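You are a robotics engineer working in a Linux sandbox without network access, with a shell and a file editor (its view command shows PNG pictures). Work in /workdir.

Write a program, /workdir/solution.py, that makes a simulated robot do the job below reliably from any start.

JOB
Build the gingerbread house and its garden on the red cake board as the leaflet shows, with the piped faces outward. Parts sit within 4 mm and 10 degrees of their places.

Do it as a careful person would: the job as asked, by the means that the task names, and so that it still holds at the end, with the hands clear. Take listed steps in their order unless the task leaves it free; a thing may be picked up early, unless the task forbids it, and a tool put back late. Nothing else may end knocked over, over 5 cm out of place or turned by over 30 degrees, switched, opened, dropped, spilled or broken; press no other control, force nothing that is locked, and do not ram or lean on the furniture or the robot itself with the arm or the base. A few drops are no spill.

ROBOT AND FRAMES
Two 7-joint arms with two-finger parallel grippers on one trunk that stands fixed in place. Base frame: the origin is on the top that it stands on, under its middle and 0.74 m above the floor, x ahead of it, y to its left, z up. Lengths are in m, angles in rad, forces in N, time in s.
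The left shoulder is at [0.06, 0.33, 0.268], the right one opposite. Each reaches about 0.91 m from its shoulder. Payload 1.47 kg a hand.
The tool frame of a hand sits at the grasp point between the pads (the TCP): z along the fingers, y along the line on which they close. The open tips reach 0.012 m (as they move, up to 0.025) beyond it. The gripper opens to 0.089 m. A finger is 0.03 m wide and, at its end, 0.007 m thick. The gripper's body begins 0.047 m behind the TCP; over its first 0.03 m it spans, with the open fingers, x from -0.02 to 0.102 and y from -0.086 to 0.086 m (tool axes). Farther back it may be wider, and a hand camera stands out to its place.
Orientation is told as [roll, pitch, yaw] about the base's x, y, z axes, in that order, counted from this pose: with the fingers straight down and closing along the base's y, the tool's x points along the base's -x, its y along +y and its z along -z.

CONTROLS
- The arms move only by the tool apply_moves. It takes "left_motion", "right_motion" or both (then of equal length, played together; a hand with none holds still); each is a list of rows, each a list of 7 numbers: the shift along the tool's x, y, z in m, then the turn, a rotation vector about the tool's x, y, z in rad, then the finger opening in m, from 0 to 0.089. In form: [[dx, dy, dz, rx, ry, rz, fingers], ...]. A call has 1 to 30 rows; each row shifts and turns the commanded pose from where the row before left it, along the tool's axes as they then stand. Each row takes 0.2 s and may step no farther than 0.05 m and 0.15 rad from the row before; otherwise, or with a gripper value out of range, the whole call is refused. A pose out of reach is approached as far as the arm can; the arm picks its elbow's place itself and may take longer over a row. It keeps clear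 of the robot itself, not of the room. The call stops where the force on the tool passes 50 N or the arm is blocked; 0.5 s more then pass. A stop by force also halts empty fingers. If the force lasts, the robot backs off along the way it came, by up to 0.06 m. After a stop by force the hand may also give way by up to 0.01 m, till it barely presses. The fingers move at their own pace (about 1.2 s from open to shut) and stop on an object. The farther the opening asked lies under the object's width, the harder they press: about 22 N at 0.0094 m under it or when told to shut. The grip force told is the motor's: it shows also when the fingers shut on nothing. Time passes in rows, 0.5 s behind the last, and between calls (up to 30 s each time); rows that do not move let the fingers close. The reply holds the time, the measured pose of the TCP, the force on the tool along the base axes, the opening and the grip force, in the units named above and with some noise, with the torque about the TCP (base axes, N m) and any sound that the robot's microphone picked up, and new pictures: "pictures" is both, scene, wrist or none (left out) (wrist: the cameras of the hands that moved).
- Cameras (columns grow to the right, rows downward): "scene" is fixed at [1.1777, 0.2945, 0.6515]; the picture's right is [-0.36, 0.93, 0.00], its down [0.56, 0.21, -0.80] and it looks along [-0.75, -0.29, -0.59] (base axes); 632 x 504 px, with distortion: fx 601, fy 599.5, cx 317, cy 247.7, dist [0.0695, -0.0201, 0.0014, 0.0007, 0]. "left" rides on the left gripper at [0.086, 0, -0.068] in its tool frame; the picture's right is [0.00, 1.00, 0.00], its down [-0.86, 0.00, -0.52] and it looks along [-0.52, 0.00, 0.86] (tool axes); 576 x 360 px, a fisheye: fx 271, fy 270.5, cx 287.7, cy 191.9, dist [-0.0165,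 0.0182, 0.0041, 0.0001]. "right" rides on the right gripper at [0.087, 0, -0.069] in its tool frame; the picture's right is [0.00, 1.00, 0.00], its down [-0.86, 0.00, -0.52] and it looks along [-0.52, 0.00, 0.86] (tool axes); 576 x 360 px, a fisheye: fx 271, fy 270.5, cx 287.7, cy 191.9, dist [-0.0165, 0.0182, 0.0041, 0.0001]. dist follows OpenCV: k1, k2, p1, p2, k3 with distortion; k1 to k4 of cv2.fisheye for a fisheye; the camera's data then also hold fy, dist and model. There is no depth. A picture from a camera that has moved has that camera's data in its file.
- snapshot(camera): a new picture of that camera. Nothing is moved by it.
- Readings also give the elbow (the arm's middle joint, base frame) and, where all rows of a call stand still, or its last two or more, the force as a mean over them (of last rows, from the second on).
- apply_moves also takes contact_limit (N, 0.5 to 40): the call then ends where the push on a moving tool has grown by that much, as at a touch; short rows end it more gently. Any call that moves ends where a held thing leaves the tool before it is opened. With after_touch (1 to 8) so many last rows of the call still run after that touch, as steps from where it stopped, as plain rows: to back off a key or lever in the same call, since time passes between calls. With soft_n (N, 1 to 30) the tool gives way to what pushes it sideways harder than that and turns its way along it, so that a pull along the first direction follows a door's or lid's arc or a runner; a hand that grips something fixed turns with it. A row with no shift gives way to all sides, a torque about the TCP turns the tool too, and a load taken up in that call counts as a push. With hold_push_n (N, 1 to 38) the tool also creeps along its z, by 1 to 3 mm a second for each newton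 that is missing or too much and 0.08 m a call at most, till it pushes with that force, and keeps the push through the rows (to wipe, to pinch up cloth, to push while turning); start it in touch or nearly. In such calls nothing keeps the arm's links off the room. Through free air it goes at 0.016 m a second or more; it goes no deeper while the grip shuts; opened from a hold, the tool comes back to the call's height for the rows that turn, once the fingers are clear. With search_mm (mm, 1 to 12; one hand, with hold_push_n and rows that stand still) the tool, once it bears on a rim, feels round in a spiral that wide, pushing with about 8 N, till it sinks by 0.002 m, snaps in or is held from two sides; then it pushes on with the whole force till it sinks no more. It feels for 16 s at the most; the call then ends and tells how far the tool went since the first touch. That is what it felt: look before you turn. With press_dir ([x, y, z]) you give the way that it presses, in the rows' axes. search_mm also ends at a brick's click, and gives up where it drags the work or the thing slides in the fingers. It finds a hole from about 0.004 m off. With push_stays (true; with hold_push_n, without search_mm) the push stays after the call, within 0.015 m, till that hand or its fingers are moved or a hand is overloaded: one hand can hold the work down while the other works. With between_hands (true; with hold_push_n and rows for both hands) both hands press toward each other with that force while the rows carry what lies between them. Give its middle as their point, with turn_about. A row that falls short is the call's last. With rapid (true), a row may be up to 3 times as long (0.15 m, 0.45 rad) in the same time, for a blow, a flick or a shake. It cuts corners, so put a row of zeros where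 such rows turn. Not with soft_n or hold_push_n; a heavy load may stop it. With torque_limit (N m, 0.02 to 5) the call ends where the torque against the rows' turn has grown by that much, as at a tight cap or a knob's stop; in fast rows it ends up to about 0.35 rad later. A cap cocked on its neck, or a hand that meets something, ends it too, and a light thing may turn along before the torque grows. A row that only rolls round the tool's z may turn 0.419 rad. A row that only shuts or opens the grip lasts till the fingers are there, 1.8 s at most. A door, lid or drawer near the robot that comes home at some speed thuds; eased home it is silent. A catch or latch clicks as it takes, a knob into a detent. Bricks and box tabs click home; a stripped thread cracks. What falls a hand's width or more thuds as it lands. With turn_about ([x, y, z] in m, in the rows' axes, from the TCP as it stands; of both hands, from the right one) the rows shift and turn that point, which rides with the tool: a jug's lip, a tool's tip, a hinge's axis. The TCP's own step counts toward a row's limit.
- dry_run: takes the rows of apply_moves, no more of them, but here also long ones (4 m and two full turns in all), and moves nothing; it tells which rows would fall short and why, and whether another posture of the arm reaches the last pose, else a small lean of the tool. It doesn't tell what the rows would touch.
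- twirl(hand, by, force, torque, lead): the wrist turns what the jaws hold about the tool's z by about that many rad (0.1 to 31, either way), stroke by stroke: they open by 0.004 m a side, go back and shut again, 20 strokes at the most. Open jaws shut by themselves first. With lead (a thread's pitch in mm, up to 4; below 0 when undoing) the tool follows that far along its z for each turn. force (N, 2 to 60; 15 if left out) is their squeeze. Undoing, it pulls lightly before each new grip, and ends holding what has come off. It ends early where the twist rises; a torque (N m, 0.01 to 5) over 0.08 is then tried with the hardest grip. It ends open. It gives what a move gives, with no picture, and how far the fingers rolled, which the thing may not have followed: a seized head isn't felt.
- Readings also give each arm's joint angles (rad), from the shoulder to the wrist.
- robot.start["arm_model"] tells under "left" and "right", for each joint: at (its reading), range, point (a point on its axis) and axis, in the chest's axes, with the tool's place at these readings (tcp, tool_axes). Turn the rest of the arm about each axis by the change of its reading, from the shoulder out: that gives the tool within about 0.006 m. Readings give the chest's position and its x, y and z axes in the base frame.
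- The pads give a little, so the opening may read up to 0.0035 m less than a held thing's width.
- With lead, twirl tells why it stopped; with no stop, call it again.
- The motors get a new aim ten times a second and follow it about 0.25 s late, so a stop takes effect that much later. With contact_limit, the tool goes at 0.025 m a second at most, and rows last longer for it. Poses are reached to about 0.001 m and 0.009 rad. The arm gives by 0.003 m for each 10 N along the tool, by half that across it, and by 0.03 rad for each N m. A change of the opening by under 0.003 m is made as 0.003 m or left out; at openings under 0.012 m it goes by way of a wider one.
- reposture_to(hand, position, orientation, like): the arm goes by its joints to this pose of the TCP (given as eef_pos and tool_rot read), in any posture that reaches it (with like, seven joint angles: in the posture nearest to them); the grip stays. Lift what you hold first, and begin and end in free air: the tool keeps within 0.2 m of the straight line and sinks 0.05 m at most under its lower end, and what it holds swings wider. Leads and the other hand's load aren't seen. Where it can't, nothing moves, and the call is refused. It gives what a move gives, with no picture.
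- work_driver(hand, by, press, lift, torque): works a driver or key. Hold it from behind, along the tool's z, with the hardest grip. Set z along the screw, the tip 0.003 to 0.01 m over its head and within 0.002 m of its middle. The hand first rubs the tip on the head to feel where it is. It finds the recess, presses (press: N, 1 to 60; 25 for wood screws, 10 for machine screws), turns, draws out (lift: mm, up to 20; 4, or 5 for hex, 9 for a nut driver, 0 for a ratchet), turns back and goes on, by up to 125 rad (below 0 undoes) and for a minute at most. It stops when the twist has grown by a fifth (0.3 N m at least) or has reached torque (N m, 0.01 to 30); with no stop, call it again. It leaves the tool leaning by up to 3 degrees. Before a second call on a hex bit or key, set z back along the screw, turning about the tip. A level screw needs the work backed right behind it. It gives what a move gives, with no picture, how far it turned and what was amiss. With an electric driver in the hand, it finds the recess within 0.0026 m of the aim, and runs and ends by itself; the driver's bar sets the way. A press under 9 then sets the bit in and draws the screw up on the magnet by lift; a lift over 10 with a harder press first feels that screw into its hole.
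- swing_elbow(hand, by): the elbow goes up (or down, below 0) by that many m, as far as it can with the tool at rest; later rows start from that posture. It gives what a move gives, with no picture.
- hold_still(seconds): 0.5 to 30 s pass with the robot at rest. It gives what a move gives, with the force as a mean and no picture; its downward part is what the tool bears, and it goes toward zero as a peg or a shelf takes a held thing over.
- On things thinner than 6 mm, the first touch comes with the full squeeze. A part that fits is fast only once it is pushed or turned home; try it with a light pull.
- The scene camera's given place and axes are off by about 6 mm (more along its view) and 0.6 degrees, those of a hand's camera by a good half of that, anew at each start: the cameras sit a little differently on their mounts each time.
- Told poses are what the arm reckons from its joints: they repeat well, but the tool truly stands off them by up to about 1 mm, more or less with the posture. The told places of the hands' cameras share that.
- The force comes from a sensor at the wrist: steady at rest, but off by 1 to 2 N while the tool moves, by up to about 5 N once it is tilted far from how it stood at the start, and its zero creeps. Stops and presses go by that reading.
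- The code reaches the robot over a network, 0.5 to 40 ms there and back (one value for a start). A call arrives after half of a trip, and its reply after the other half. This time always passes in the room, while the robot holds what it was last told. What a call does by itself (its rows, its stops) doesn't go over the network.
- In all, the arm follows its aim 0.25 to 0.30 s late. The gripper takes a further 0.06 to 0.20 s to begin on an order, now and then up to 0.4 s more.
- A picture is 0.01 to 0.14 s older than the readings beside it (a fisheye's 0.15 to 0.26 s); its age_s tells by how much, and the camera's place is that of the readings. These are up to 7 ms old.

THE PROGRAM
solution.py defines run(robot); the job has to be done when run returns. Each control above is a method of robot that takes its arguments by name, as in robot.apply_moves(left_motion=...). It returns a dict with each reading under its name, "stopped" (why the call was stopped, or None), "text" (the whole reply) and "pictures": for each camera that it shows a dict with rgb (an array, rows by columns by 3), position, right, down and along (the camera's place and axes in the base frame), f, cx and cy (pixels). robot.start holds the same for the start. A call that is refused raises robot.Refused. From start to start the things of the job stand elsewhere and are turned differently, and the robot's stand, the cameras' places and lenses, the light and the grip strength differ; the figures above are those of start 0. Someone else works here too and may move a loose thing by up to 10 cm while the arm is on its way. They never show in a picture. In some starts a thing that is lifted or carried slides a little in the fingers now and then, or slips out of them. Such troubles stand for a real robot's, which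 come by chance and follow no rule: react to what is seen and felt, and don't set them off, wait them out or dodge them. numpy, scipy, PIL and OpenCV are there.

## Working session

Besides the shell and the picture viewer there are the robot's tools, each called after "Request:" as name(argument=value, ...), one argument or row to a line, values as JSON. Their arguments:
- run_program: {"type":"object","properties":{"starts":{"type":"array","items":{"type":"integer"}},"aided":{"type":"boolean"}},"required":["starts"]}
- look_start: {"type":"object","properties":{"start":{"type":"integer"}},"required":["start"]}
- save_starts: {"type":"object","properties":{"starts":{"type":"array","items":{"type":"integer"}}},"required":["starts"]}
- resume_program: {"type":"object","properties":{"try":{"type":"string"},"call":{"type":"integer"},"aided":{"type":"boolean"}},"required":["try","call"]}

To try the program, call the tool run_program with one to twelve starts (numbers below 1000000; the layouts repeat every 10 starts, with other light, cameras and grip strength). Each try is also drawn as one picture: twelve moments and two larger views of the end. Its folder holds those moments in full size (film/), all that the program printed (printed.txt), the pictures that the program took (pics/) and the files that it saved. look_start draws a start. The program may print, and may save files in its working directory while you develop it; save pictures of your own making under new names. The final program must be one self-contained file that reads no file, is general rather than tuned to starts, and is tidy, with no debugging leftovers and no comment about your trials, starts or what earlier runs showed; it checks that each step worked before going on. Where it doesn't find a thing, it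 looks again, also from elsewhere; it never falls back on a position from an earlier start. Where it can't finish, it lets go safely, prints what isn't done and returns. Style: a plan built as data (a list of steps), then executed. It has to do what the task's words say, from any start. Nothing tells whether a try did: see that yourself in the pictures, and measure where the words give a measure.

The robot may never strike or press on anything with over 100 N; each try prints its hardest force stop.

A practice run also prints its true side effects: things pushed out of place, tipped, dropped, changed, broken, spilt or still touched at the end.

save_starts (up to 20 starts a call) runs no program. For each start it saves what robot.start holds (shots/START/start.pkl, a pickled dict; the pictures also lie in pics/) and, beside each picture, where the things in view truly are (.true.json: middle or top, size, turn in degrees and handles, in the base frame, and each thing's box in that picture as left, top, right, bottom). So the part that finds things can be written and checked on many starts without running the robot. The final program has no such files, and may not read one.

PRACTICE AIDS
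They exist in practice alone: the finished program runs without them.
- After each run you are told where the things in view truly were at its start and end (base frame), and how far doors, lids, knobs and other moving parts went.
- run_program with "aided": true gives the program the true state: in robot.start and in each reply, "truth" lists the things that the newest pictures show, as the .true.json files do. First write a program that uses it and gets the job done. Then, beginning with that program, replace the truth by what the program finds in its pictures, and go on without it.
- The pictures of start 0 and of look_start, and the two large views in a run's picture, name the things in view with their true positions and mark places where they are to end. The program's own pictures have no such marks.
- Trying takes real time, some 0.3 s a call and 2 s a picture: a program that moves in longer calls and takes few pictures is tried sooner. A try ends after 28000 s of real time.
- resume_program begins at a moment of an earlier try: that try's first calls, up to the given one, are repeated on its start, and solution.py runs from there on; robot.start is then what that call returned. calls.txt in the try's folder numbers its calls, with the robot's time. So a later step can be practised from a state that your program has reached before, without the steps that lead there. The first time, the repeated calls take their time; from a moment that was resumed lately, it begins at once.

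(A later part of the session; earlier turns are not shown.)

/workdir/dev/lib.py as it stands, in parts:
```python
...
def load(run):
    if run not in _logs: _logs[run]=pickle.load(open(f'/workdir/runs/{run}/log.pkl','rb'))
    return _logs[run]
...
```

Request:
run_program(
  starts=[30,31,32,33,34,35,36,37,38,39,40,43],
  aided=true,
)

```text
start 30: the program ran to its end; ended at 768 s after 416 calls; force stops 0; side effects: none; picture: runs/018_start30/film.png
truly, at the start (base frame, m): red cake board middle [0.458, 0.094, 0.02], turned 45.0 degrees; gingerbread gable middle [0.217, 0.004, 0.058], turned 45.0 degrees; gingerbread gable middle [0.552, 0.334, 0.058], turned 45.0 degrees; gingerbread roof panel middle [0.262, -0.042, 0.043], turned 45.0 degrees; gingerbread roof panel middle [0.597, 0.288, 0.043], turned 45.0 degrees; gingerbread side panel middle [0.329, -0.067, 0.036], turned 45.0 degrees; gingerbread side panel middle [0.621, 0.22, 0.036], turned 45.0 degrees; chocolate door middle [0.187, -0.116, 0.033], turned 45.0 degrees; forked tree biscuit middle [0.258, -0.137, 0.043], turned 45.0 degrees; pointed tree biscuit middle [0.311, -0.177, 0.052], turned 45.0 degrees; gingerbread fence middle [0.378, -0.11, 0.026], turned 45.0 degrees; forked tree biscuit middle [0.693, 0.29, 0.043], turned 45.0 degrees; pointed tree biscuit middle [0.731, 0.237, 0.052], turned 45.0 degrees; gingerbread fence middle [0.663, 0.17, 0.026], turned 45.0 degrees; wafer roll middle [0.573, -0.023, 0.019], turned -45.0 degrees; yellow fruit drop middle [0.431, -0.149, 0.021], turned 45.0 degrees
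truly, at the end (base frame, m): red cake board middle [0.458, 0.094, 0.02], turned 45.0 degrees; gingerbread gable middle [0.458, 0.094, 0.07], turned 44.0 degrees; gingerbread gable middle [0.399, 0.155, 0.07], turned -136.0 degrees; gingerbread roof panel middle [0.405, 0.102, 0.098], turned -46.0 degrees; gingerbread roof panel middle [0.451, 0.147, 0.098], turned 134.0 degrees; gingerbread side panel middle [0.395, 0.091, 0.048], turned -46.0 degrees; gingerbread side panel middle [0.462, 0.156, 0.048], turned 135.0 degrees; chocolate door middle [0.463, 0.088, 0.045], turned 45.0 degrees; forked tree biscuit middle [0.357, 0.054, 0.055], turned 45.0 degrees; pointed tree biscuit middle [0.357, 0.054, 0.064], turned -46.0 degrees; gingerbread fence middle [0.453, -0.029, 0.038], turned 44.0 degrees; forked tree biscuit middle [0.499, 0.195, 0.055], turned 44.0 degrees; pointed tree biscuit middle [0.499, 0.195, 0.064], turned -45.0 degrees; gingerbread fence middle [0.581, 0.096, 0.038], turned 45.0 degrees; wafer roll middle [0.428, 0.124, 0.126], turned -135.0 degrees; yellow fruit drop middle [0.472, 0.041, 0.033], turned 45.0 degrees
The house and its garden are built.
real 1467 cpu 89

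start 31: the program ran to its end; ended at 802 s after 434 calls; force stops 0; side effects: none; picture: runs/018_start31/film.png
truly, at the start (base frame, m): red cake board middle [0.417, 0.03, 0.02], turned 44.0 degrees; gingerbread gable middle [0.175, -0.056, 0.058], turned 44.0 degrees; gingerbread gable middle [0.515, 0.268, 0.058], turned 44.0 degrees; gingerbread roof panel middle [0.219, -0.103, 0.043], turned 44.0 degrees; gingerbread roof panel middle [0.56, 0.221, 0.043], turned 44.0 degrees; gingerbread side panel middle [0.286, -0.13, 0.036], turned 44.0 degrees; gingerbread side panel middle [0.583, 0.153, 0.036], turned 44.0 degrees; chocolate door middle [0.143, -0.176, 0.033], turned 44.0 degrees; forked tree biscuit middle [0.213, -0.199, 0.043], turned 44.0 degrees; pointed tree biscuit middle [0.266, -0.239, 0.052], turned 44.0 degrees; gingerbread fence middle [0.334, -0.173, 0.026], turned 44.0 degrees; forked tree biscuit middle [0.655, 0.222, 0.043], turned 44.0 degrees; pointed tree biscuit middle [0.693, 0.168, 0.052], turned 44.0 degrees; gingerbread fence middle [0.624, 0.103, 0.026], turned 44.0 degrees; wafer roll middle [0.531, -0.09, 0.019], turned -46.0 degrees; yellow fruit drop middle [0.386, -0.213, 0.021], turned 44.0 degrees
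truly, at the end (base frame, m): red cake board middle [0.417, 0.03, 0.02], turned 44.0 degrees; gingerbread gable middle [0.418, 0.03, 0.07], turned 43.0 degrees; gingerbread gable middle [0.358, 0.092, 0.07], turned -136.0 degrees; gingerbread roof panel middle [0.364, 0.039, 0.099], turned -46.0 degrees; gingerbread roof panel middle [0.411, 0.083, 0.098], turned 134.0 degrees; gingerbread side panel middle [0.354, 0.029, 0.048], turned -46.0 degrees; gingerbread side panel middle [0.423, 0.092, 0.048], turned 134.0 degrees; chocolate door middle [0.422, 0.024, 0.045], turned 43.0 degrees; forked tree biscuit middle [0.316, -0.008, 0.055], turned 44.0 degrees; pointed tree biscuit middle [0.316, -0.009, 0.064], turned -46.0 degrees; gingerbread fence middle [0.411, -0.094, 0.038], turned 44.0 degrees; forked tree biscuit middle [0.461, 0.13, 0.055], turned 44.0 degrees; pointed tree biscuit middle [0.461, 0.13, 0.064], turned -46.0 degrees; gingerbread fence middle [0.541, 0.031, 0.038], turned 44.0 degrees; wafer roll middle [0.389, 0.061, 0.126], turned -137.0 degrees; yellow fruit drop middle [0.431, -0.024, 0.033], turned 44.0 degrees
The house and its garden are built.
real 1436 cpu 87

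start 32: the program ran to its end; ended at 768 s after 403 calls; force stops 0; side effects: none; picture: runs/018_start32/film.png
truly, at the start (base frame, m): red cake board middle [0.414, 0.028, 0.02], turned 47.0 degrees; gingerbread gable middle [0.177, -0.073, 0.058], turned 47.0 degrees; gingerbread gable middle [0.498, 0.271, 0.058], turned 47.0 degrees; gingerbread roof panel middle [0.225, -0.117, 0.043], turned 47.0 degrees; gingerbread roof panel middle [0.545, 0.227, 0.043], turned 47.0 degrees; gingerbread side panel middle [0.293, -0.139, 0.036], turned 47.0 degrees; gingerbread side panel middle [0.572, 0.161, 0.036], turned 47.0 degrees; chocolate door middle [0.154, -0.194, 0.033], turned 47.0 degrees; forked tree biscuit middle [0.225, -0.213, 0.043], turned 47.0 degrees; pointed tree biscuit middle [0.279, -0.25, 0.052], turned 47.0 degrees; gingerbread fence middle [0.344, -0.18, 0.026], turned 47.0 degrees; forked tree biscuit middle [0.64, 0.234, 0.043], turned 47.0 degrees; pointed tree biscuit middle [0.681, 0.182, 0.052], turned 47.0 degrees; gingerbread fence middle [0.617, 0.113, 0.026], turned 47.0 degrees; wafer roll middle [0.535, -0.085, 0.019], turned -43.0 degrees; yellow fruit drop middle [0.398, -0.217, 0.021], turned 47.0 degrees
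truly, at the end (base frame, m): red cake board middle [0.414, 0.028, 0.02], turned 47.0 degrees; gingerbread gable middle [0.415, 0.028, 0.07], turned 47.0 degrees; gingerbread gable middle [0.352, 0.086, 0.07], turned -133.0 degrees; gingerbread roof panel middle [0.362, 0.032, 0.098], turned -43.0 degrees; gingerbread roof panel middle [0.405, 0.08, 0.099], turned 137.0 degrees; gingerbread side panel middle [0.352, 0.022, 0.048], turned -43.0 degrees; gingerbread side panel middle [0.415, 0.09, 0.048], turned 137.0 degrees; chocolate door middle [0.42, 0.022, 0.045], turned 47.0 degrees; forked tree biscuit middle [0.316, -0.017, 0.055], turned 47.0 degrees; pointed tree biscuit middle [0.316, -0.017, 0.064], turned -42.0 degrees; gingerbread fence middle [0.416, -0.096, 0.038], turned 47.0 degrees; forked tree biscuit middle [0.452, 0.129, 0.055], turned 47.0 degrees; pointed tree biscuit middle [0.451, 0.129, 0.064], turned -43.0 degrees; gingerbread fence middle [0.538, 0.035, 0.038], turned 47.0 degrees; wafer roll middle [0.383, 0.057, 0.126], turned 46.0 degrees; yellow fruit drop middle [0.432, -0.024, 0.033], turned 47.0 degrees
The house and its garden are built.
real 1397 cpu 89

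start 33: the program ran to its end; ended at 810 s after 424 calls; force stops 0; side effects: none; picture: runs/018_start33/film.png
truly, at the start (base frame, m): red cake board middle [0.42, 0.032, 0.02], turned 44.0 degrees; gingerbread gable middle [0.179, -0.057, 0.058], turned 44.0 degrees; gingerbread gable middle [0.515, 0.271, 0.058], turned 44.0 degrees; gingerbread roof panel middle [0.224, -0.103, 0.043], turned 44.0 degrees; gingerbread roof panel middle [0.561, 0.225, 0.043], turned 44.0 degrees; gingerbread side panel middle [0.291, -0.129, 0.036], turned 44.0 degrees; gingerbread side panel middle [0.584, 0.157, 0.036], turned 44.0 degrees; chocolate door middle [0.149, -0.177, 0.033], turned 44.0 degrees; forked tree biscuit middle [0.219, -0.199, 0.043], turned 44.0 degrees; pointed tree biscuit middle [0.272, -0.238, 0.052], turned 44.0 degrees; gingerbread fence middle [0.34, -0.172, 0.026], turned 44.0 degrees; forked tree biscuit middle [0.656, 0.227, 0.043], turned 44.0 degrees; pointed tree biscuit middle [0.694, 0.173, 0.052], turned 44.0 degrees; gingerbread fence middle [0.626, 0.107, 0.026], turned 44.0 degrees; wafer roll middle [0.535, -0.086, 0.019], turned -46.0 degrees; yellow fruit drop middle [0.392, -0.212, 0.021], turned 44.0 degrees
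truly, at the end (base frame, m): red cake board middle [0.42, 0.032, 0.02], turned 44.0 degrees; gingerbread gable middle [0.421, 0.032, 0.07], turned 44.0 degrees; gingerbread gable middle [0.361, 0.093, 0.07], turned -136.0 degrees; gingerbread roof panel middle [0.368, 0.04, 0.099], turned -46.0 degrees; gingerbread roof panel middle [0.415, 0.085, 0.099], turned 134.0 degrees; gingerbread side panel middle [0.357, 0.03, 0.048], turned -46.0 degrees; gingerbread side panel middle [0.425, 0.095, 0.048], turned 134.0 degrees; chocolate door middle [0.427, 0.026, 0.045], turned 45.0 degrees; forked tree biscuit middle [0.32, -0.007, 0.055], turned 44.0 degrees; pointed tree biscuit middle [0.32, -0.008, 0.064], turned -46.0 degrees; gingerbread fence middle [0.416, -0.091, 0.038], turned 44.0 degrees; forked tree biscuit middle [0.462, 0.132, 0.055], turned 44.0 degrees; pointed tree biscuit middle [0.463, 0.132, 0.064], turned -46.0 degrees; gingerbread fence middle [0.544, 0.034, 0.038], turned 45.0 degrees; wafer roll middle [0.392, 0.063, 0.126], turned -136.0 degrees; yellow fruit drop middle [0.435, -0.022, 0.033], turned 44.0 degrees
The house and its garden are built.
real 1471 cpu 87

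start 34: the program ran to its end; ended at 608 s after 331 calls; force stops 0; side effects: wg tree1 broken; picture: runs/018_start34/film.png
truly, at the start (base frame, m): red cake board middle [0.462, 0.085, 0.02], turned 45.0 degrees; gingerbread gable middle [0.222, -0.007, 0.058], turned 45.0 degrees; gingerbread gable middle [0.553, 0.326, 0.058], turned 45.0 degrees; gingerbread roof panel middle [0.268, -0.053, 0.043], turned 45.0 degrees; gingerbread roof panel middle [0.599, 0.28, 0.043], turned 45.0 degrees; gingerbread side panel middle [0.335, -0.077, 0.036], turned 45.0 degrees; gingerbread side panel middle [0.624, 0.213, 0.036], turned 45.0 degrees; chocolate door middle [0.193, -0.127, 0.033], turned 45.0 degrees; forked tree biscuit middle [0.264, -0.148, 0.043], turned 45.0 degrees; pointed tree biscuit middle [0.317, -0.187, 0.052], turned 45.0 degrees; gingerbread fence middle [0.384, -0.12, 0.026], turned 45.0 degrees; forked tree biscuit middle [0.695, 0.284, 0.043], turned 45.0 degrees; pointed tree biscuit middle [0.734, 0.231, 0.052], turned 45.0 degrees; gingerbread fence middle [0.667, 0.164, 0.026], turned 45.0 degrees; wafer roll middle [0.579, -0.031, 0.019], turned -45.0 degrees; yellow fruit drop middle [0.437, -0.159, 0.021], turned 45.0 degrees
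truly, at the end (base frame, m): red cake board middle [0.462, 0.085, 0.02], turned 45.0 degrees; gingerbread gable middle [0.462, 0.086, 0.07], turned 45.0 degrees; gingerbread gable middle [0.402, 0.146, 0.07], turned -135.0 degrees; gingerbread roof panel middle [0.409, 0.093, 0.099], turned -45.0 degrees; gingerbread roof panel middle [0.455, 0.138, 0.099], turned 135.0 degrees; gingerbread side panel middle [0.399, 0.082, 0.048], turned -45.0 degrees; gingerbread side panel middle [0.464, 0.148, 0.048], turned 135.0 degrees; chocolate door middle [0.467, 0.08, 0.045], turned 43.0 degrees; forked tree biscuit middle [0.362, 0.044, 0.055], turned 45.0 degrees; pointed tree biscuit middle [0.317, -0.187, 0.052], turned 45.0 degrees; gingerbread fence middle [0.384, -0.12, 0.026], turned 45.0 degrees; forked tree biscuit middle [27.718, 44.195, -60.707], turned 44.0 degrees; pointed tree biscuit middle [0.734, 0.231, 0.052], turned 45.0 degrees; gingerbread fence middle [0.667, 0.164, 0.026], turned 45.0 degrees; wafer roll middle [0.433, 0.115, 0.126], turned -135.0 degrees; yellow fruit drop middle [0.437, -0.159, 0.021], turned 45.0 degrees
AMISS 134 door
@ 186 pick
left roof panel: the part did not come along
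AMISS 290 right forked tree
@ 295 choose
right forked tree: no hand can bring the part to its place
@ 304 choose
right forked tree: no hand can bring the part to its place
@ 313 choose
right forked tree: no hand can bring the part to its place
@ 322 choose
right forked tree: no hand can bring the part to its place
Not done: right forked tree, left pointed tree, right pointed tree, left fence, right fence, back left drop, back right drop, front left drop, front right drop
real 1114 cpu 69

start 35: the program ran to its end; ended at 824 s after 451 calls; force stops 0; side effects: none; picture: runs/018_start35/film.png
truly, at the start (base frame, m): red cake board middle [0.444, 0.07, 0.02], turned 43.0 degrees; gingerbread gable middle [0.201, -0.014, 0.058], turned 43.0 degrees; gingerbread gable middle [0.544, 0.307, 0.058], turned 43.0 degrees; gingerbread roof panel middle [0.245, -0.061, 0.043], turned 43.0 degrees; gingerbread roof panel middle [0.588, 0.26, 0.043], turned 43.0 degrees; gingerbread side panel middle [0.311, -0.088, 0.036], turned 43.0 degrees; gingerbread side panel middle [0.611, 0.192, 0.036], turned 43.0 degrees; chocolate door middle [0.168, -0.133, 0.033], turned 43.0 degrees; forked tree biscuit middle [0.238, -0.157, 0.043], turned 43.0 degrees; pointed tree biscuit middle [0.29, -0.197, 0.052], turned 43.0 degrees; gingerbread fence middle [0.359, -0.132, 0.026], turned 43.0 degrees; forked tree biscuit middle [0.684, 0.26, 0.043], turned 43.0 degrees; pointed tree biscuit middle [0.721, 0.206, 0.052], turned 43.0 degrees; gingerbread fence middle [0.651, 0.141, 0.026], turned 43.0 degrees; wafer roll middle [0.557, -0.05, 0.019], turned -47.0 degrees; yellow fruit drop middle [0.411, -0.173, 0.021], turned 43.0 degrees
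truly, at the end (base frame, m): red cake board middle [0.444, 0.07, 0.02], turned 43.0 degrees; gingerbread gable middle [0.444, 0.069, 0.07], turned 43.0 degrees; gingerbread gable middle [0.385, 0.132, 0.07], turned -137.0 degrees; gingerbread roof panel middle [0.392, 0.078, 0.099], turned -47.0 degrees; gingerbread roof panel middle [0.438, 0.123, 0.098], turned 133.0 degrees; gingerbread side panel middle [0.381, 0.07, 0.048], turned -47.0 degrees; gingerbread side panel middle [0.45, 0.132, 0.048], turned 133.0 degrees; chocolate door middle [0.449, 0.063, 0.045], turned 44.0 degrees; forked tree biscuit middle [0.343, 0.033, 0.055], turned 43.0 degrees; pointed tree biscuit middle [0.343, 0.032, 0.064], turned -47.0 degrees; gingerbread fence middle [0.437, -0.054, 0.038], turned 43.0 degrees; forked tree biscuit middle [0.488, 0.169, 0.055], turned 43.0 degrees; pointed tree biscuit middle [0.488, 0.169, 0.064], turned -47.0 degrees; gingerbread fence middle [0.568, 0.069, 0.038], turned 43.0 degrees; wafer roll middle [0.415, 0.1, 0.126], turned -137.0 degrees; yellow fruit drop middle [0.458, 0.016, 0.033], turned 43.0 degrees
@ 377 put
back right drop: the hand was held up on its way
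The house and its garden are built.
real 1449 cpu 92

start 36: the program ran to its end; ended at 1091 s after 650 calls; force stops 0; side effects: wg cross1 broken; picture: runs/018_start36/film.png
truly, at the start (base frame, m): red cake board middle [0.451, 0.049, 0.02], turned 45.0 degrees; gingerbread gable middle [0.211, -0.044, 0.058], turned 45.0 degrees; gingerbread gable middle [0.541, 0.291, 0.058], turned 45.0 degrees; gingerbread roof panel middle [0.258, -0.09, 0.043], turned 45.0 degrees; gingerbread roof panel middle [0.587, 0.245, 0.043], turned 45.0 degrees; gingerbread side panel middle [0.325, -0.114, 0.036], turned 45.0 degrees; gingerbread side panel middle [0.613, 0.178, 0.036], turned 45.0 degrees; chocolate door middle [0.184, -0.165, 0.033], turned 45.0 degrees; forked tree biscuit middle [0.255, -0.185, 0.043], turned 45.0 degrees; pointed tree biscuit middle [0.308, -0.224, 0.052], turned 45.0 degrees; gingerbread fence middle [0.375, -0.156, 0.026], turned 45.0 degrees; forked tree biscuit middle [0.683, 0.249, 0.043], turned 45.0 degrees; pointed tree biscuit middle [0.722, 0.197, 0.052], turned 45.0 degrees; gingerbread fence middle [0.655, 0.129, 0.026], turned 45.0 degrees; wafer roll middle [0.569, -0.066, 0.019], turned -45.0 degrees; yellow fruit drop middle [0.428, -0.195, 0.021], turned 45.0 degrees
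truly, at the end (base frame, m): red cake board middle [0.452, 0.05, 0.02], turned 46.0 degrees; gingerbread gable middle [0.452, 0.05, 0.07], turned 46.0 degrees; gingerbread gable middle [0.391, 0.11, 0.07], turned -135.0 degrees; gingerbread roof panel middle [0.399, 0.056, 0.098], turned -44.0 degrees; gingerbread roof panel middle [0.444, 0.103, 0.098], turned 136.0 degrees; gingerbread side panel middle [0.39, 0.046, 0.048], turned -44.0 degrees; gingerbread side panel middle [0.454, 0.112, 0.048], turned 136.0 degrees; chocolate door middle [0.457, 0.045, 0.045], turned 46.0 degrees; forked tree biscuit middle [0.352, 0.008, 0.055], turned 46.0 degrees; pointed tree biscuit middle [0.352, 0.008, 0.064], turned -44.0 degrees; gingerbread fence middle [0.375, -0.156, 0.026], turned 45.0 degrees; forked tree biscuit middle [0.492, 0.151, 0.055], turned 46.0 degrees; pointed tree biscuit middle [28.426, 44.901, -60.698], turned 46.0 degrees; gingerbread fence middle [0.655, 0.129, 0.026], turned 45.0 degrees; wafer roll middle [0.422, 0.079, 0.126], turned 46.0 degrees; yellow fruit drop middle [0.428, -0.195, 0.021], turned 45.0 degrees
@ 43 put
front gable: the hand met something on its way down
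AMISS 348 right pointed tree
@ 372 pick
right pointed tree: the part is not where it was
@ 466 pick
right pointed tree: the fingers did not close on the part
@ 554 pick
right pointed tree: the fingers did not close on the part
@ 642 pick
right pointed tree: the fingers did not close on the part
Not done: right pointed tree, left fence, right fence, back left drop, back right drop, front left drop, front right drop
real 1585 cpu 95

start 37: the program ran to its end; ended at 819 s after 389 calls; force stops 0; side effects: wg tree1 broken; picture: runs/018_start37/film.png
truly, at the start (base frame, m): red cake board middle [0.391, 0.023, 0.02], turned 43.0 degrees; gingerbread gable middle [0.148, -0.06, 0.058], turned 43.0 degrees; gingerbread gable middle [0.491, 0.26, 0.058], turned 43.0 degrees; gingerbread roof panel middle [0.192, -0.108, 0.043], turned 43.0 degrees; gingerbread roof panel middle [0.536, 0.213, 0.043], turned 43.0 degrees; gingerbread side panel middle [0.259, -0.135, 0.036], turned 43.0 degrees; gingerbread side panel middle [0.558, 0.145, 0.036], turned 43.0 degrees; chocolate door middle [0.115, -0.179, 0.033], turned 43.0 degrees; forked tree biscuit middle [0.185, -0.203, 0.043], turned 43.0 degrees; pointed tree biscuit middle [0.237, -0.244, 0.052], turned 43.0 degrees; gingerbread fence middle [0.307, -0.179, 0.026], turned 43.0 degrees; forked tree biscuit middle [0.631, 0.213, 0.043], turned 43.0 degrees; pointed tree biscuit middle [0.668, 0.159, 0.052], turned 43.0 degrees; gingerbread fence middle [0.599, 0.094, 0.026], turned 43.0 degrees; wafer roll middle [0.504, -0.097, 0.019], turned -47.0 degrees; yellow fruit drop middle [0.358, -0.22, 0.021], turned 43.0 degrees
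truly, at the end (base frame, m): red cake board middle [0.391, 0.023, 0.02], turned 43.0 degrees; gingerbread gable middle [0.391, 0.024, 0.07], turned 43.0 degrees; gingerbread gable middle [0.333, 0.086, 0.07], turned -137.0 degrees; gingerbread roof panel middle [0.34, 0.032, 0.098], turned -47.0 degrees; gingerbread roof panel middle [0.386, 0.076, 0.098], turned 133.0 degrees; gingerbread side panel middle [0.329, 0.022, 0.048], turned -47.0 degrees; gingerbread side panel middle [0.397, 0.086, 0.048], turned 133.0 degrees; chocolate door middle [0.397, 0.018, 0.045], turned 44.0 degrees; forked tree biscuit middle [0.29, -0.014, 0.055], turned 43.0 degrees; pointed tree biscuit middle [0.237, -0.244, 0.052], turned 43.0 degrees; gingerbread fence middle [0.307, -0.179, 0.026], turned 43.0 degrees; forked tree biscuit middle [27.718, 44.194, -60.707], turned 43.0 degrees; pointed tree biscuit middle [0.668, 0.159, 0.052], turned 43.0 degrees; gingerbread fence middle [0.599, 0.094, 0.026], turned 43.0 degrees; wafer roll middle [0.364, 0.054, 0.126], turned -137.0 degrees; yellow fruit drop middle [0.358, -0.22, 0.021], turned 43.0 degrees
AMISS 265 right forked tree
@ 287 carry_out
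right forked tree: the part is nowhere to be seen
@ 318 carry_out
right forked tree: the part is nowhere to be seen
@ 349 carry_out
right forked tree: the part is nowhere to be seen
@ 380 carry_out
right forked tree: the part is nowhere to be seen
Not done: right forked tree, left pointed tree, right pointed tree, left fence, right fence, back left drop, back right drop, front left drop, front right drop
real 1385 cpu 69

start 38: the program ran to its end; ended at 801 s after 443 calls; force stops 0; side effects: none; picture: runs/018_start38/film.png
truly, at the start (base frame, m): red cake board middle [0.437, 0.067, 0.02], turned 46.0 degrees; gingerbread gable middle [0.199, -0.031, 0.058], turned 46.0 degrees; gingerbread gable middle [0.523, 0.309, 0.058], turned 46.0 degrees; gingerbread roof panel middle [0.246, -0.076, 0.043], turned 46.0 degrees; gingerbread roof panel middle [0.57, 0.264, 0.043], turned 46.0 degrees; gingerbread side panel middle [0.314, -0.099, 0.036], turned 46.0 degrees; gingerbread side panel middle [0.597, 0.198, 0.036], turned 46.0 degrees; chocolate door middle [0.174, -0.152, 0.033], turned 46.0 degrees; forked tree biscuit middle [0.245, -0.172, 0.043], turned 46.0 degrees; pointed tree biscuit middle [0.299, -0.209, 0.052], turned 46.0 degrees; gingerbread fence middle [0.365, -0.14, 0.026], turned 46.0 degrees; forked tree biscuit middle [0.666, 0.27, 0.043], turned 46.0 degrees; pointed tree biscuit middle [0.706, 0.218, 0.052], turned 46.0 degrees; gingerbread fence middle [0.64, 0.149, 0.026], turned 46.0 degrees; wafer roll middle [0.557, -0.047, 0.019], turned -44.0 degrees; yellow fruit drop middle [0.419, -0.178, 0.021], turned 46.0 degrees
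truly, at the end (base frame, m): red cake board middle [0.437, 0.067, 0.02], turned 46.0 degrees; gingerbread gable middle [0.437, 0.066, 0.07], turned 46.0 degrees; gingerbread gable middle [0.376, 0.126, 0.07], turned -134.0 degrees; gingerbread roof panel middle [0.384, 0.072, 0.099], turned -44.0 degrees; gingerbread roof panel middle [0.429, 0.119, 0.099], turned 136.0 degrees; gingerbread side panel middle [0.374, 0.062, 0.048], turned -44.0 degrees; gingerbread side panel middle [0.438, 0.129, 0.048], turned 136.0 degrees; chocolate door middle [0.443, 0.061, 0.045], turned 47.0 degrees; forked tree biscuit middle [0.338, 0.023, 0.055], turned 46.0 degrees; pointed tree biscuit middle [0.339, 0.024, 0.064], turned -44.0 degrees; gingerbread fence middle [0.438, -0.057, 0.038], turned 46.0 degrees; forked tree biscuit middle [0.476, 0.168, 0.055], turned 46.0 degrees; pointed tree biscuit middle [0.476, 0.168, 0.064], turned 136.0 degrees; gingerbread fence middle [0.561, 0.073, 0.038], turned 46.0 degrees; wafer roll middle [0.407, 0.096, 0.126], turned -134.0 degrees; yellow fruit drop middle [0.454, 0.014, 0.033], turned 46.0 degrees
AMISS 197 wafer roll on the ridge
The house and its garden are built.
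real 1455 cpu 92

start 39: the program ran to its end; ended at 815 s after 440 calls; force stops 0; side effects: none; picture: runs/018_start39/film.png
truly, at the start (base frame, m): red cake board middle [0.426, 0.045, 0.02], turned 45.0 degrees; gingerbread gable middle [0.185, -0.045, 0.058], turned 45.0 degrees; gingerbread gable middle [0.52, 0.285, 0.058], turned 45.0 degrees; gingerbread roof panel middle [0.23, -0.091, 0.043], turned 45.0 degrees; gingerbread roof panel middle [0.565, 0.238, 0.043], turned 45.0 degrees; gingerbread side panel middle [0.297, -0.117, 0.036], turned 45.0 degrees; gingerbread side panel middle [0.589, 0.171, 0.036], turned 45.0 degrees; chocolate door middle [0.156, -0.165, 0.033], turned 45.0 degrees; forked tree biscuit middle [0.226, -0.187, 0.043], turned 45.0 degrees; pointed tree biscuit middle [0.279, -0.226, 0.052], turned 45.0 degrees; gingerbread fence middle [0.346, -0.16, 0.026], turned 45.0 degrees; forked tree biscuit middle [0.661, 0.241, 0.043], turned 45.0 degrees; pointed tree biscuit middle [0.699, 0.188, 0.052], turned 45.0 degrees; gingerbread fence middle [0.631, 0.121, 0.026], turned 45.0 degrees; wafer roll middle [0.542, -0.073, 0.019], turned -45.0 degrees; yellow fruit drop middle [0.399, -0.199, 0.021], turned 45.0 degrees
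truly, at the end (base frame, m): red cake board middle [0.426, 0.045, 0.02], turned 45.0 degrees; gingerbread gable middle [0.426, 0.045, 0.07], turned 45.0 degrees; gingerbread gable middle [0.366, 0.105, 0.07], turned -135.0 degrees; gingerbread roof panel middle [0.374, 0.051, 0.098], turned -45.0 degrees; gingerbread roof panel middle [0.418, 0.098, 0.098], turned 135.0 degrees; gingerbread side panel middle [0.364, 0.041, 0.048], turned -45.0 degrees; gingerbread side panel middle [0.429, 0.108, 0.048], turned 135.0 degrees; chocolate door middle [0.432, 0.039, 0.045], turned 44.0 degrees; forked tree biscuit middle [0.325, 0.004, 0.055], turned 45.0 degrees; pointed tree biscuit middle [0.325, 0.004, 0.064], turned -45.0 degrees; gingerbread fence middle [0.421, -0.079, 0.038], turned 44.0 degrees; forked tree biscuit middle [0.467, 0.145, 0.055], turned 45.0 degrees; pointed tree biscuit middle [0.468, 0.145, 0.064], turned -45.0 degrees; gingerbread fence middle [0.55, 0.047, 0.038], turned 45.0 degrees; wafer roll middle [0.397, 0.075, 0.126], turned -135.0 degrees; yellow fruit drop middle [0.441, -0.009, 0.033], turned 53.0 degrees
@ 346 pick
back left drop: the part is not where it was
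The house and its garden are built.
real 1442 cpu 90

start 40: the program ran to its end; ended at 628 s after 330 calls; force stops 0; side effects: wg cross0 broken; picture: runs/018_start40/film.png
truly, at the start (base frame, m): red cake board middle [0.458, 0.094, 0.02], turned 45.0 degrees; gingerbread gable middle [0.217, 0.004, 0.058], turned 45.0 degrees; gingerbread gable middle [0.552, 0.334, 0.058], turned 45.0 degrees; gingerbread roof panel middle [0.262, -0.042, 0.043], turned 45.0 degrees; gingerbread roof panel middle [0.597, 0.288, 0.043], turned 45.0 degrees; gingerbread side panel middle [0.329, -0.067, 0.036], turned 45.0 degrees; gingerbread side panel middle [0.621, 0.22, 0.036], turned 45.0 degrees; chocolate door middle [0.187, -0.116, 0.033], turned 45.0 degrees; forked tree biscuit middle [0.258, -0.137, 0.043], turned 45.0 degrees; pointed tree biscuit middle [0.311, -0.177, 0.052], turned 45.0 degrees; gingerbread fence middle [0.378, -0.11, 0.026], turned 45.0 degrees; forked tree biscuit middle [0.693, 0.29, 0.043], turned 45.0 degrees; pointed tree biscuit middle [0.731, 0.237, 0.052], turned 45.0 degrees; gingerbread fence middle [0.663, 0.17, 0.026], turned 45.0 degrees; wafer roll middle [0.573, -0.023, 0.019], turned -45.0 degrees; yellow fruit drop middle [0.431, -0.149, 0.021], turned 45.0 degrees
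truly, at the end (base frame, m): red cake board middle [0.458, 0.094, 0.02], turned 45.0 degrees; gingerbread gable middle [0.458, 0.095, 0.07], turned 45.0 degrees; gingerbread gable middle [0.399, 0.155, 0.07], turned -136.0 degrees; gingerbread roof panel middle [0.405, 0.103, 0.099], turned -46.0 degrees; gingerbread roof panel middle [0.451, 0.148, 0.098], turned 134.0 degrees; gingerbread side panel middle [0.394, 0.092, 0.048], turned -45.0 degrees; gingerbread side panel middle [0.462, 0.157, 0.048], turned 134.0 degrees; chocolate door middle [0.463, 0.088, 0.045], turned 46.0 degrees; forked tree biscuit middle [0.357, 0.055, 0.055], turned 45.0 degrees; pointed tree biscuit middle [26.304, 42.78, -60.698], turned 43.0 degrees; gingerbread fence middle [0.378, -0.11, 0.026], turned 45.0 degrees; forked tree biscuit middle [0.499, 0.195, 0.055], turned 45.0 degrees; pointed tree biscuit middle [0.731, 0.237, 0.052], turned 45.0 degrees; gingerbread fence middle [0.663, 0.17, 0.026], turned 45.0 degrees; wafer roll middle [0.429, 0.125, 0.126], turned -136.0 degrees; yellow fruit drop middle [0.431, -0.149, 0.021], turned 45.0 degrees
AMISS 267 left pointed tree
@ 293 choose
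left pointed tree: no hand can bring the part to its place
@ 303 choose
left pointed tree: no hand can bring the part to its place
@ 312 choose
left pointed tree: no hand can bring the part to its place
@ 321 choose
left pointed tree: no hand can bring the part to its place
Not done: left pointed tree, right pointed tree, left fence, right fence, back left drop, back right drop, front left drop, front right drop
real 1161 cpu 67

start 43: the program ran to its end; ended at 1210 s after 586 calls; force stops 0; side effects: none; picture: runs/018_start43/film.png
truly, at the start (base frame, m): red cake board middle [0.42, 0.032, 0.02], turned 44.0 degrees; gingerbread gable middle [0.179, -0.057, 0.058], turned 44.0 degrees; gingerbread gable middle [0.515, 0.271, 0.058], turned 44.0 degrees; gingerbread roof panel middle [0.224, -0.103, 0.043], turned 44.0 degrees; gingerbread roof panel middle [0.561, 0.225, 0.043], turned 44.0 degrees; gingerbread side panel middle [0.291, -0.129, 0.036], turned 44.0 degrees; gingerbread side panel middle [0.584, 0.157, 0.036], turned 44.0 degrees; chocolate door middle [0.149, -0.177, 0.033], turned 44.0 degrees; forked tree biscuit middle [0.219, -0.199, 0.043], turned 44.0 degrees; pointed tree biscuit middle [0.272, -0.238, 0.052], turned 44.0 degrees; gingerbread fence middle [0.34, -0.172, 0.026], turned 44.0 degrees; forked tree biscuit middle [0.656, 0.227, 0.043], turned 44.0 degrees; pointed tree biscuit middle [0.694, 0.173, 0.052], turned 44.0 degrees; gingerbread fence middle [0.626, 0.107, 0.026], turned 44.0 degrees; wafer roll middle [0.535, -0.086, 0.019], turned -46.0 degrees; yellow fruit drop middle [0.392, -0.212, 0.021], turned 44.0 degrees
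truly, at the end (base frame, m): red cake board middle [0.42, 0.032, 0.02], turned 44.0 degrees; gingerbread gable middle [0.42, 0.032, 0.07], turned 44.0 degrees; gingerbread gable middle [0.361, 0.094, 0.07], turned -136.0 degrees; gingerbread roof panel middle [0.367, 0.041, 0.099], turned -46.0 degrees; gingerbread roof panel middle [0.414, 0.085, 0.099], turned 134.0 degrees; gingerbread side panel middle [0.357, 0.031, 0.048], turned -46.0 degrees; gingerbread side panel middle [0.424, 0.094, 0.048], turned 135.0 degrees; chocolate door middle [0.426, 0.027, 0.045], turned 45.0 degrees; forked tree biscuit middle [0.32, -0.007, 0.055], turned 44.0 degrees; pointed tree biscuit middle [0.32, -0.007, 0.064], turned -45.0 degrees; gingerbread fence middle [0.416, -0.092, 0.038], turned 44.0 degrees; forked tree biscuit middle [0.462, 0.133, 0.055], turned 44.0 degrees; pointed tree biscuit middle [0.462, 0.133, 0.064], turned -46.0 degrees; gingerbread fence middle [0.545, 0.034, 0.038], turned 44.0 degrees; wafer roll middle [0.392, 0.062, 0.126], turned -136.0 degrees; yellow fruit drop middle [0.435, -0.021, 0.033], turned 44.0 degrees
AMISS 425 door
@ 456 carry_out
door: the part is nowhere to be seen
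@ 495 carry_out
door: the part is nowhere to be seen
@ 538 carry_out
door: the part is nowhere to be seen
@ 577 carry_out
door: the part is nowhere to be seen
Not done: door
real 1962 cpu 209
```

```bash
cd /workdir && for r in 34 36 37 40; do echo == $r; n=$(grep -m1 crash runs/018_start$r/log.txt | sed 's/^\[ *\([0-9]*\).*/\1/'); W=130 ./lr 018_start$r $((n-9)) $((n+1)) | grep -v -E "fit|wide"; done
```

```text
== 34
268 repos l 0 [249.5 51.5 170.2] F [-0.2 0.4 0.6] w 88.8 0.0 
269 INSPECT gab:0.82/111/1.0/1 gab:0.79/76/1.9/1 sid:0.75/4/1.2/2 sid:0.84/77/1.0/1 doo:0.73/85/1.9/2 roo:0.95/484/1.0/0 roo:0.83/
269 PLACED left forked tree
269 STEP right forked tree
270 move left [0. 0. 54.7 180. 0. 0.] [0. 0. 0. 0. 0. 0.]
271 l 4 [304.5 -25.6 127.3] F [0.1 0.8 0.7] w 21.6 0.0 
272 l 3 c3 [305.4 -25. 115.] F [-0.1 0.4 0.9] w 21.6 0.0 
274 l 11 c3 [304.5 -24.2 65.5] F [0.4 0.3 0.9] w 21.6 0.1 
275 l 1 [304.3 -24.2 65.4] F [0.2 0.2 0.9] w 12.7 0.0 
276 l 1 [304.3 -24.2 65.4] F [0.4 0.2 0.9] w 9.2 0.1 
277 l 1 [304.2 -24.8 65.2] F [-0.1 0.5 0.9] w 8.9 6.8 {'heard': 'crash'}
278 l 1 [304.2 -24.8 65.2] F [-0.1 0.4 0.8] w 8.9 7.2 
== 36
327 INSPECT gab:0.89/108/1.0/1 gab:0.74/82/1.5/4 sid:0.83/6/0.8/2 sid:0.74/72/0.6/2 doo:0.83/84/1.7/1 roo:0.96/685/1.3/1 roo:0.83/
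327 PLACED left pointed tree
327 STEP right pointed tree
328 move left [-6.4 0. 93.9 178.5 0. 23.5] [0. 0. 0. 0. 0. 180.]
329 l 6 [281.5 -89.7 131.7] F [1.2 -0.7 0.1] w 20.7 0.1 
330 l 1 c3 [279.8 -89.8 130.5] F [1. -0.4 0.3] w 20.7 0.0 
332 l 7 c3 [286.4 -89.7 103.1] F [1.1 -0.2 0.4] w 20.7 0.1 
333 l 1 [286.2 -89.9 103.] F [1.1 -0.2 0.2] w 12.9 0.0 
334 l 1 [286.2 -89.9 103.] F [1.1 -0.2 0.2] w 9.6 0.0 
335 l 1 [286.2 -89.9 103.] F [1.1 -0.2 0.3] w 7.2 8.4 
336 l 1 [286.2 -89.9 102.8] F [1.2 -0.2 0.3] w 7.2 21.7 {'heard': 'crash'}
337 l 3 [285.6 -90.7 116.2] F [1. -0.4 -0.1] w 7.2 21.6 
== 37
248 l 1 [304.9 -23.4 64.7] F [0.3 -0.3 0.1] w 12.3 0.0 
249 l 1 [304.9 -23.4 64.7] F [0.3 -0.1 0.2] w 9.1 0.1 
250 l 1 [305.3 -23.7 65.4] F [0.8 -0. 0.2] w 6.6 23.6 
251 l 1 [305.3 -23.7 65.3] F [0.8 0.1 0.2] w 6.6 23.2 
252 l 3 [305.1 -23.5 80.3] F [0.3 -0.4 -0.4] w 6.6 24.2 
253 l 13 [99.8 43.1 117.] F [0.6 -0.3 -0.1] w 6.6 23.5 
255 l 5 c3 [100. 42.5 92.5] F [0.6 -0.2 -0.5] w 6.6 23.1 
257 l 6 c4 [99.6 42.7 82.8] F [0.7 -0.6 -0.9] w 8.0 24.6 TOUCH row 6 {'heard': 'crash'}
258 l 3 [99.7 42.8 80.7] F [0.6 -0.3 -0.5] w 8.0 25.1 
== 40
242 swing r 0 [-1024.5 -357.5 200.8] F [0.4 0.9 0.7] w 88.7 0.1 
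243 repos r 0 [-1024.3 -357.8 201.6] F [0.1 1.1 0.6] w 88.7 0.1 
244 move left [0. 0. 92.2 180. 0. 0.] [0. 0. 0. 0. 0. 180.]
245 l 19 [-293.8 -89.6 131.9] F [-0.1 -0.7 -0.3] w 20.8 0.2 
246 l 1 c3 [-296.7 -88.2 134.1] F [-0.2 -0.6 -0.5] w 20.8 0.0 
248 l 8 c3 [-294.6 -88.8 102.1] F [-0.3 -0.7 0.1] w 20.8 0.1 
249 l 1 [-294.6 -88.9 102.2] F [-0.3 -0.6 -0.] w 12.1 0.0 
250 l 1 [-294.6 -88.9 102.1] F [-0.3 -0.8 -0.] w 9.3 0.1 
251 l 1 [-294.6 -88.9 102.] F [-0.3 -0.6 0.1] w 7.1 21.6 {'heard': 'crash'}
252 l 1 [-294.6 -88.9 102.1] F [-0.3 -0.8 -0.] w 7.1 21.8 
```

```bash
cd /workdir && cat dev/exp3.py; cat dev/gr.py; ls runs | tr '\n' ' '; cat > dev/gr2.py <<'E'
import pickle,glob,sys,os
for pat in sys.argv[1:]:
  for d in sorted(glob.glob(f'/workdir/runs/{pat}*')):
    s,l=pickle.load(open(d+'/log.pkl','rb')); out=[]
    for n,(c,a,r) in enumerate(l):
        for h in('left','right'):
            m=a.get(h+'_motion')
            if c=='apply_moves' and m and abs(m[0][6]-.0093)<1e-5:
                R=[l[n+k][2] for k in(-1,0,1,2,3)]; T=[l[n+k][2]['time_s']-l[n+k-1][2]['time_s'] for k in (0,1)]
                out.append('%s %.1f %.1f %.1f(%.1f,%.1fs) F%.0f,%.0f,%.0f'%(h[0],*[x[h+'_width']*1e3 for x in R[:3]],*T,*[x[h+'_grip_force'] for x in R[2:]]))
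    print(d[-2:],' | '.join(out))
E
python dev/gr2.py 017 018
```

```text
def _run(robot):
    b = Builder(robot); b.survey()
    rng = np.random.default_rng(int(b.board.pose[0, 3] * 1e6))
    R = [(14, 10.5, 4), (14, 11, 5), (14, 6.4, 3.3), (14, 6.1, 3.0), (12.2, 6.1), (16, 6.1), (20, 6.2), (12.5, 9.3, 6.1), (12.5, 9.3, 6.1, 3.0), (13, 9.8, 6.6, 3.5), (15, 12, 4), (13, 10, 4)]
    res = {r: [] for r in R}
    for name, sgn in (('right side panel', 1), ('left fence', -1)):
        step = next(s for s in PLAN if s.name == name)
        part = max((p for p in b.parts if p.shape is step.shape), key=lambda p: sgn * p.centre[1])
        KINDS[FENCE].grips = by_faces(14)
        move = b.choose(part, step); arm = move.arm
        above = move.pick @ clear_of(part.shape, move.pick, 7)
        arm.opening = 21
        b.travel(arm, part.pose @ above); b.look_at(part)
        arm.feel([part.pose @ above, part.pose @ move.pick])
        for rnd in range(5):
            arm.set_fingers(16)
            arm.follow([part.pose @ move.pick @ shift(y=rng.normal() * .4)])
            for r in R:
                arm.opening = 24; b.link.call("apply_moves", **{f"{arm.side}_motion": arm.rows([arm.aim.pose])})
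                out = []
                for o in r:
                    arm.opening = o; t = b.link.readings['time_s']
                    rep = b.link.call("apply_moves", **{f"{arm.side}_motion": arm.rows([arm.aim.pose])})
                    if o < 7: out.append('%.0f%s' % (arm.reading('grip_force'), '*' if rep['stopped'] else ''))
                res[r].append('>'.join(out))
        arm.set_fingers(20); arm.follow([part.pose @ above], 6); b.park(arm)
    for r in R: _p('RES', r, ' '.join(res[r]))
# gr.py runs: every finger order under 13 mm with the reading after it
from lib import *
import lib
for run in sys.argv[1:]:
    start,log=load(run); out=[]; prev=None; t0=0
    for n,(c,a,r) in enumerate(log,1):
        if isinstance(r,str) or c!='apply_moves': continue
        for h in('left','right'):
            rows=a.get(h+'_motion')
            if not rows or a.get('pictures'): continue
            o=[round(x[6]*1000,1) for x in rows]; o=[x for i,x in enumerate(o) if i==0 or x!=o[i-1]]
            if min(o)<12.4:
                s='%s=%.1f/%.0f%s'%('>'.join('%g'%x for x in o),r[h+'_width']*1000,r[h+'_grip_force'],'!' if 'heard' in r else '')
                key=(o,round(r[h+'_grip_force']/6))
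                if key!=prev: out.append(s)
                prev=key
            elif prev: out.append('|'); prev=None
    print(run,' '.join(out)); lib._logs.clear()
002_start1 003_start0 004_start0 005_start0 006_start0 006_start1 006_start2 006_start3 006_start4 006_start6 007_start0 008_start0 009_start0 009_start1 009_start2 009_start3 010_start0 010_start3 010_start5 010_start7 011_start0 011_start2 011_start5 012_start2 012_start5 013_start0 013_start2 013_start3 013_start7 014_start0 014_start2 014_start3 014_start7 015_start21 015_start22 015_start24 015_start25 015_start26 015_start27 015_start28 015_start29 016_start0 016_start2 016_start5 016_start7 017_start21 017_start24 017_start26 017_start27 018_start30 018_start31 018_start32 018_start33 018_start34 018_start35 018_start36 018_start37 018_start38 018_start39 018_start40 018_start43 21 l 12.4 8.8 6.7(1.2,1.3s) F4,4,3 | l 12.0 9.2 7.1(1.2,1.3s) F22,22,23 | l 12.8 9.2 7.1(1.3,1.3s) F4,4,4 | l 12.8 9.7 7.1(1.3,1.3s) F4,4,4
24 l 12.4 8.8 6.8(1.4,1.3s) F4,3,3 | l 12.8 9.6 7.2(1.3,1.4s) F4,4,4 | l 12.8 9.2 7.2(1.3,1.3s) F1,0,0 | l 12.0 10.0 7.2(1.3,1.4s) F4,4,4 | l 12.4 8.4 7.2(1.3,1.4s) F5,4,4
26 l 12.0 10.1 7.2(1.3,1.3s) F2,2,2 | l 12.5 8.9 7.2(1.4,1.3s) F1,2,0 | l 12.7 9.6 7.2(1.2,1.3s) F4,3,3 | l 12.5 8.9 7.2(1.3,1.3s) F3,3,3 | l 12.5 9.1 7.2(1.3,1.3s) F1,0,0 | l 12.0 9.6 7.2(1.3,1.4s) F4,4,4
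27 l 12.5 9.2 7.3(1.3,1.3s) F1,1,0 | l 12.0 8.5 7.3(1.3,1.4s) F4,4,4 | l 12.0 10.0 6.7(1.4,1.3s) F3,3,3 | l 12.0 9.2 7.3(1.3,1.4s) F1,1,0 | l 12.0 10.0 7.3(1.3,1.4s) F3,2,2 | l 12.0 8.5 7.3(1.4,1.3s) F0,0,0 | l 12.0 9.2 7.3(1.3,1.4s) F0,0,0 | l 12.0 8.8 7.3(1.5,1.3s) F3,3,4
30 l 12.0 9.6 7.2(1.2,1.3s) F2,2,2 | l 12.5 9.1 7.2(1.2,1.3s) F2,2,2 | l 12.7 9.6 7.2(1.2,1.3s) F1,1,0 | l 12.0 9.1 7.2(1.2,1.3s) F3,2,3 | l 12.0 8.4 7.2(1.3,1.4s) F4,4,4
31 l 12.0 8.5 7.1(1.2,1.3s) F1,1,0 | l 12.0 9.9 7.1(1.3,1.2s) F0,0,0 | l 12.0 8.7 6.9(1.2,1.3s) F3,3,3 | l 12.4 9.2 7.1(1.2,1.4s) F1,1,0 | l 12.0 8.5 7.1(1.2,1.3s) F4,4,4 | l 12.9 9.7 7.1(1.3,1.1s) F3,3,3 | l 12.4 9.2 7.1(1.2,1.3s) F1,2,2
32 l 12.0 10.1 7.3(1.2,1.3s) F2,2,2 | l 12.0 9.5 7.3(1.3,1.3s) F3,3,3 | l 12.9 9.5 7.3(1.3,1.3s) F4,3,4 | l 12.3 9.2 7.3(1.3,1.3s) F2,2,1
33 l 12.4 9.2 7.2(1.3,1.3s) F1,2,2 | l 12.4 9.2 7.2(1.3,1.2s) F1,0,0 | l 12.0 10.0 7.2(1.3,1.3s) F2,3,2 | l 12.4 8.8 7.2(1.3,1.3s) F4,5,4 | l 12.0 10.0 7.2(1.3,1.3s) F2,2,2
34 l 12.4 9.2 6.7(1.3,1.3s) F4,4,3 | l 12.7 9.2 8.9(1.3,2.6s) F7,7,7
35 l 12.6 9.2 7.0(1.2,1.3s) F0,1,0 | l 11.8 9.6 7.0(1.3,1.2s) F3,3,3 | l 12.9 9.6 7.0(1.2,1.4s) F2,3,3 | l 12.9 9.2 7.0(1.2,1.3s) F1,1,0 | l 12.9 10.0 6.7(1.3,1.2s) F2,3,3 | l 11.8 8.9 7.0(1.3,1.2s) F3,3,3
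36 l 12.3 9.3 7.2(1.4,1.3s) F2,2,0 | l 12.0 9.9 7.2(1.3,1.4s) F3,3,3 | l 12.3 9.3 6.9(1.4,1.3s) F2,2,1 | l 12.9 9.6 7.2(1.3,1.3s) F4,4,4 | l 12.9 9.6 7.2(1.3,1.3s) F8,22,22 | l 12.0 8.7 5.7(1.4,1.3s) F0,0,0 | l 12.9 9.6 5.1(1.3,1.4s) F0,0,0 | l 12.3 8.7 5.7(1.3,1.4s) F0,0,0 | l 12.9 9.3 5.1(1.3,1.4s) F0,0,0 | l 12.0 8.4 6.9(1.3,1.7s) F0,0,0 | l 12.0 9.3 5.1(1.5,1.3s) F0,0,0 | l 12.3 8.7 5.7(1.4,1.3s) F0,0,0 | l 12.3 8.7 6.0(1.4,1.3s) F0,0,0 | l 12.9 9.6 5.7(1.3,1.4s) F0,0,0 | l 12.9 9.6 5.1(1.3,1.4s) F0,0,0 | l 12.3 8.7 6.0(1.3,1.5s) F0,0,0 | l 12.0 9.3 6.9(1.3,1.3s) F0,0,0 | l 12.9 9.6 6.9(1.3,1.3s) F0,0,0 | l 12.0 8.7 5.7(1.3,1.3s) F0,0,0 | l 12.3 9.3 6.3(1.4,1.3s) F0,0,0 | l 12.3 8.7 6.0(1.4,1.3s) F0,0,0 | l 12.0 9.6 5.7(1.3,1.4s) F0,0,0 | l 12.3 8.7 6.0(1.3,1.4s) F0,0,0 | l 12.0 9.9 5.1(1.3,1.4s) F0,0,0 | l 12.3 8.7 5.1(1.3,1.3s) F0,0,0 | l 12.3 8.7 6.0(1.4,1.3s) F0,0,0 | l 12.0 9.6 5.7(1.6,1.3s) F0,0,0 | l 12.3 8.7 6.0(1.4,1.3s) F0,0,0 | l 12.0 9.3 6.3(1.3,1.4s) F0,0,0 | l 12.3 8.7 6.0(1.4,1.3s) F0,0,0 | l 12.0 8.7 5.7(1.4,1.3s) F0,0,0 | l 12.9 9.6 5.1(1.4,1.3s) F0,0,0 | l 12.3 8.7 5.7(1.3,1.4s) F0,0,0 | l 12.9 9.6 5.1(1.4,1.3s) F0,0,0 | l 12.0 8.4 5.1(1.3,1.4s) F0,0,0 | l 12.3 8.4 6.3(1.3,1.4s) F0,0,0 | l 12.3 8.7 5.7(1.3,1.4s) F0,0,0 | l 12.9 9.6 5.1(1.3,1.4s) F0,0,0 | l 12.3 8.7 5.7(1.3,1.4s) F0,0,0 | l 12.9 9.6 6.9(1.3,1.4s) F0,0,0 | l 12.9 9.9 6.0(1.3,1.3s) F0,0,0
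37 l 11.9 8.4 7.3(1.4,1.3s) F0,0,0 | l 11.9 10.1 7.3(1.3,1.3s) F2,2,2 | l 12.3 9.1 6.6(1.3,1.4s) F24,23,24
38 l 12.5 8.8 6.7(1.2,1.3s) F3,2,3 | l 12.0 8.3 7.2(1.3,1.2s) F4,5,5 | l 12.5 8.8 7.2(1.2,1.3s) F3,3,3 | l 12.8 9.1 7.2(1.2,1.3s) F0,1,0 | l 12.0 9.1 7.2(1.3,1.2s) F2,2,2
39 l 12.0 8.7 7.3(1.3,1.3s) F1,1,0 | l 12.0 10.1 6.7(1.2,1.3s) F2,2,2 | l 12.0 8.4 7.3(1.3,1.4s) F1,0,0 | l 12.0 10.1 7.3(1.3,1.2s) F4,4,4 | l 12.0 10.1 7.3(1.2,1.3s) F3,3,4 | l 12.0 9.5 7.3(1.3,1.2s) F4,4,4
40 l 12.1 9.6 7.1(1.3,1.3s) F4,3,4 | l 12.7 9.6 7.1(1.3,1.3s) F4,4,3 | l 12.1 9.3 7.1(1.3,1.3s) F22,22,21
43 l 12.5 9.4 7.0(1.3,1.4s) F19,22,22 | l 12.5 9.0 7.0(1.2,1.2s) F5,4,4 | l 12.1 8.6 7.0(1.3,1.2s) F4,4,5 | l 12.9 9.4 7.0(1.2,1.3s) F0,0,0 | l 12.1 8.6 7.0(1.3,1.2s) F0,0,0 | l 12.1 10.1 7.0(1.3,1.2s) F3,3,3
```

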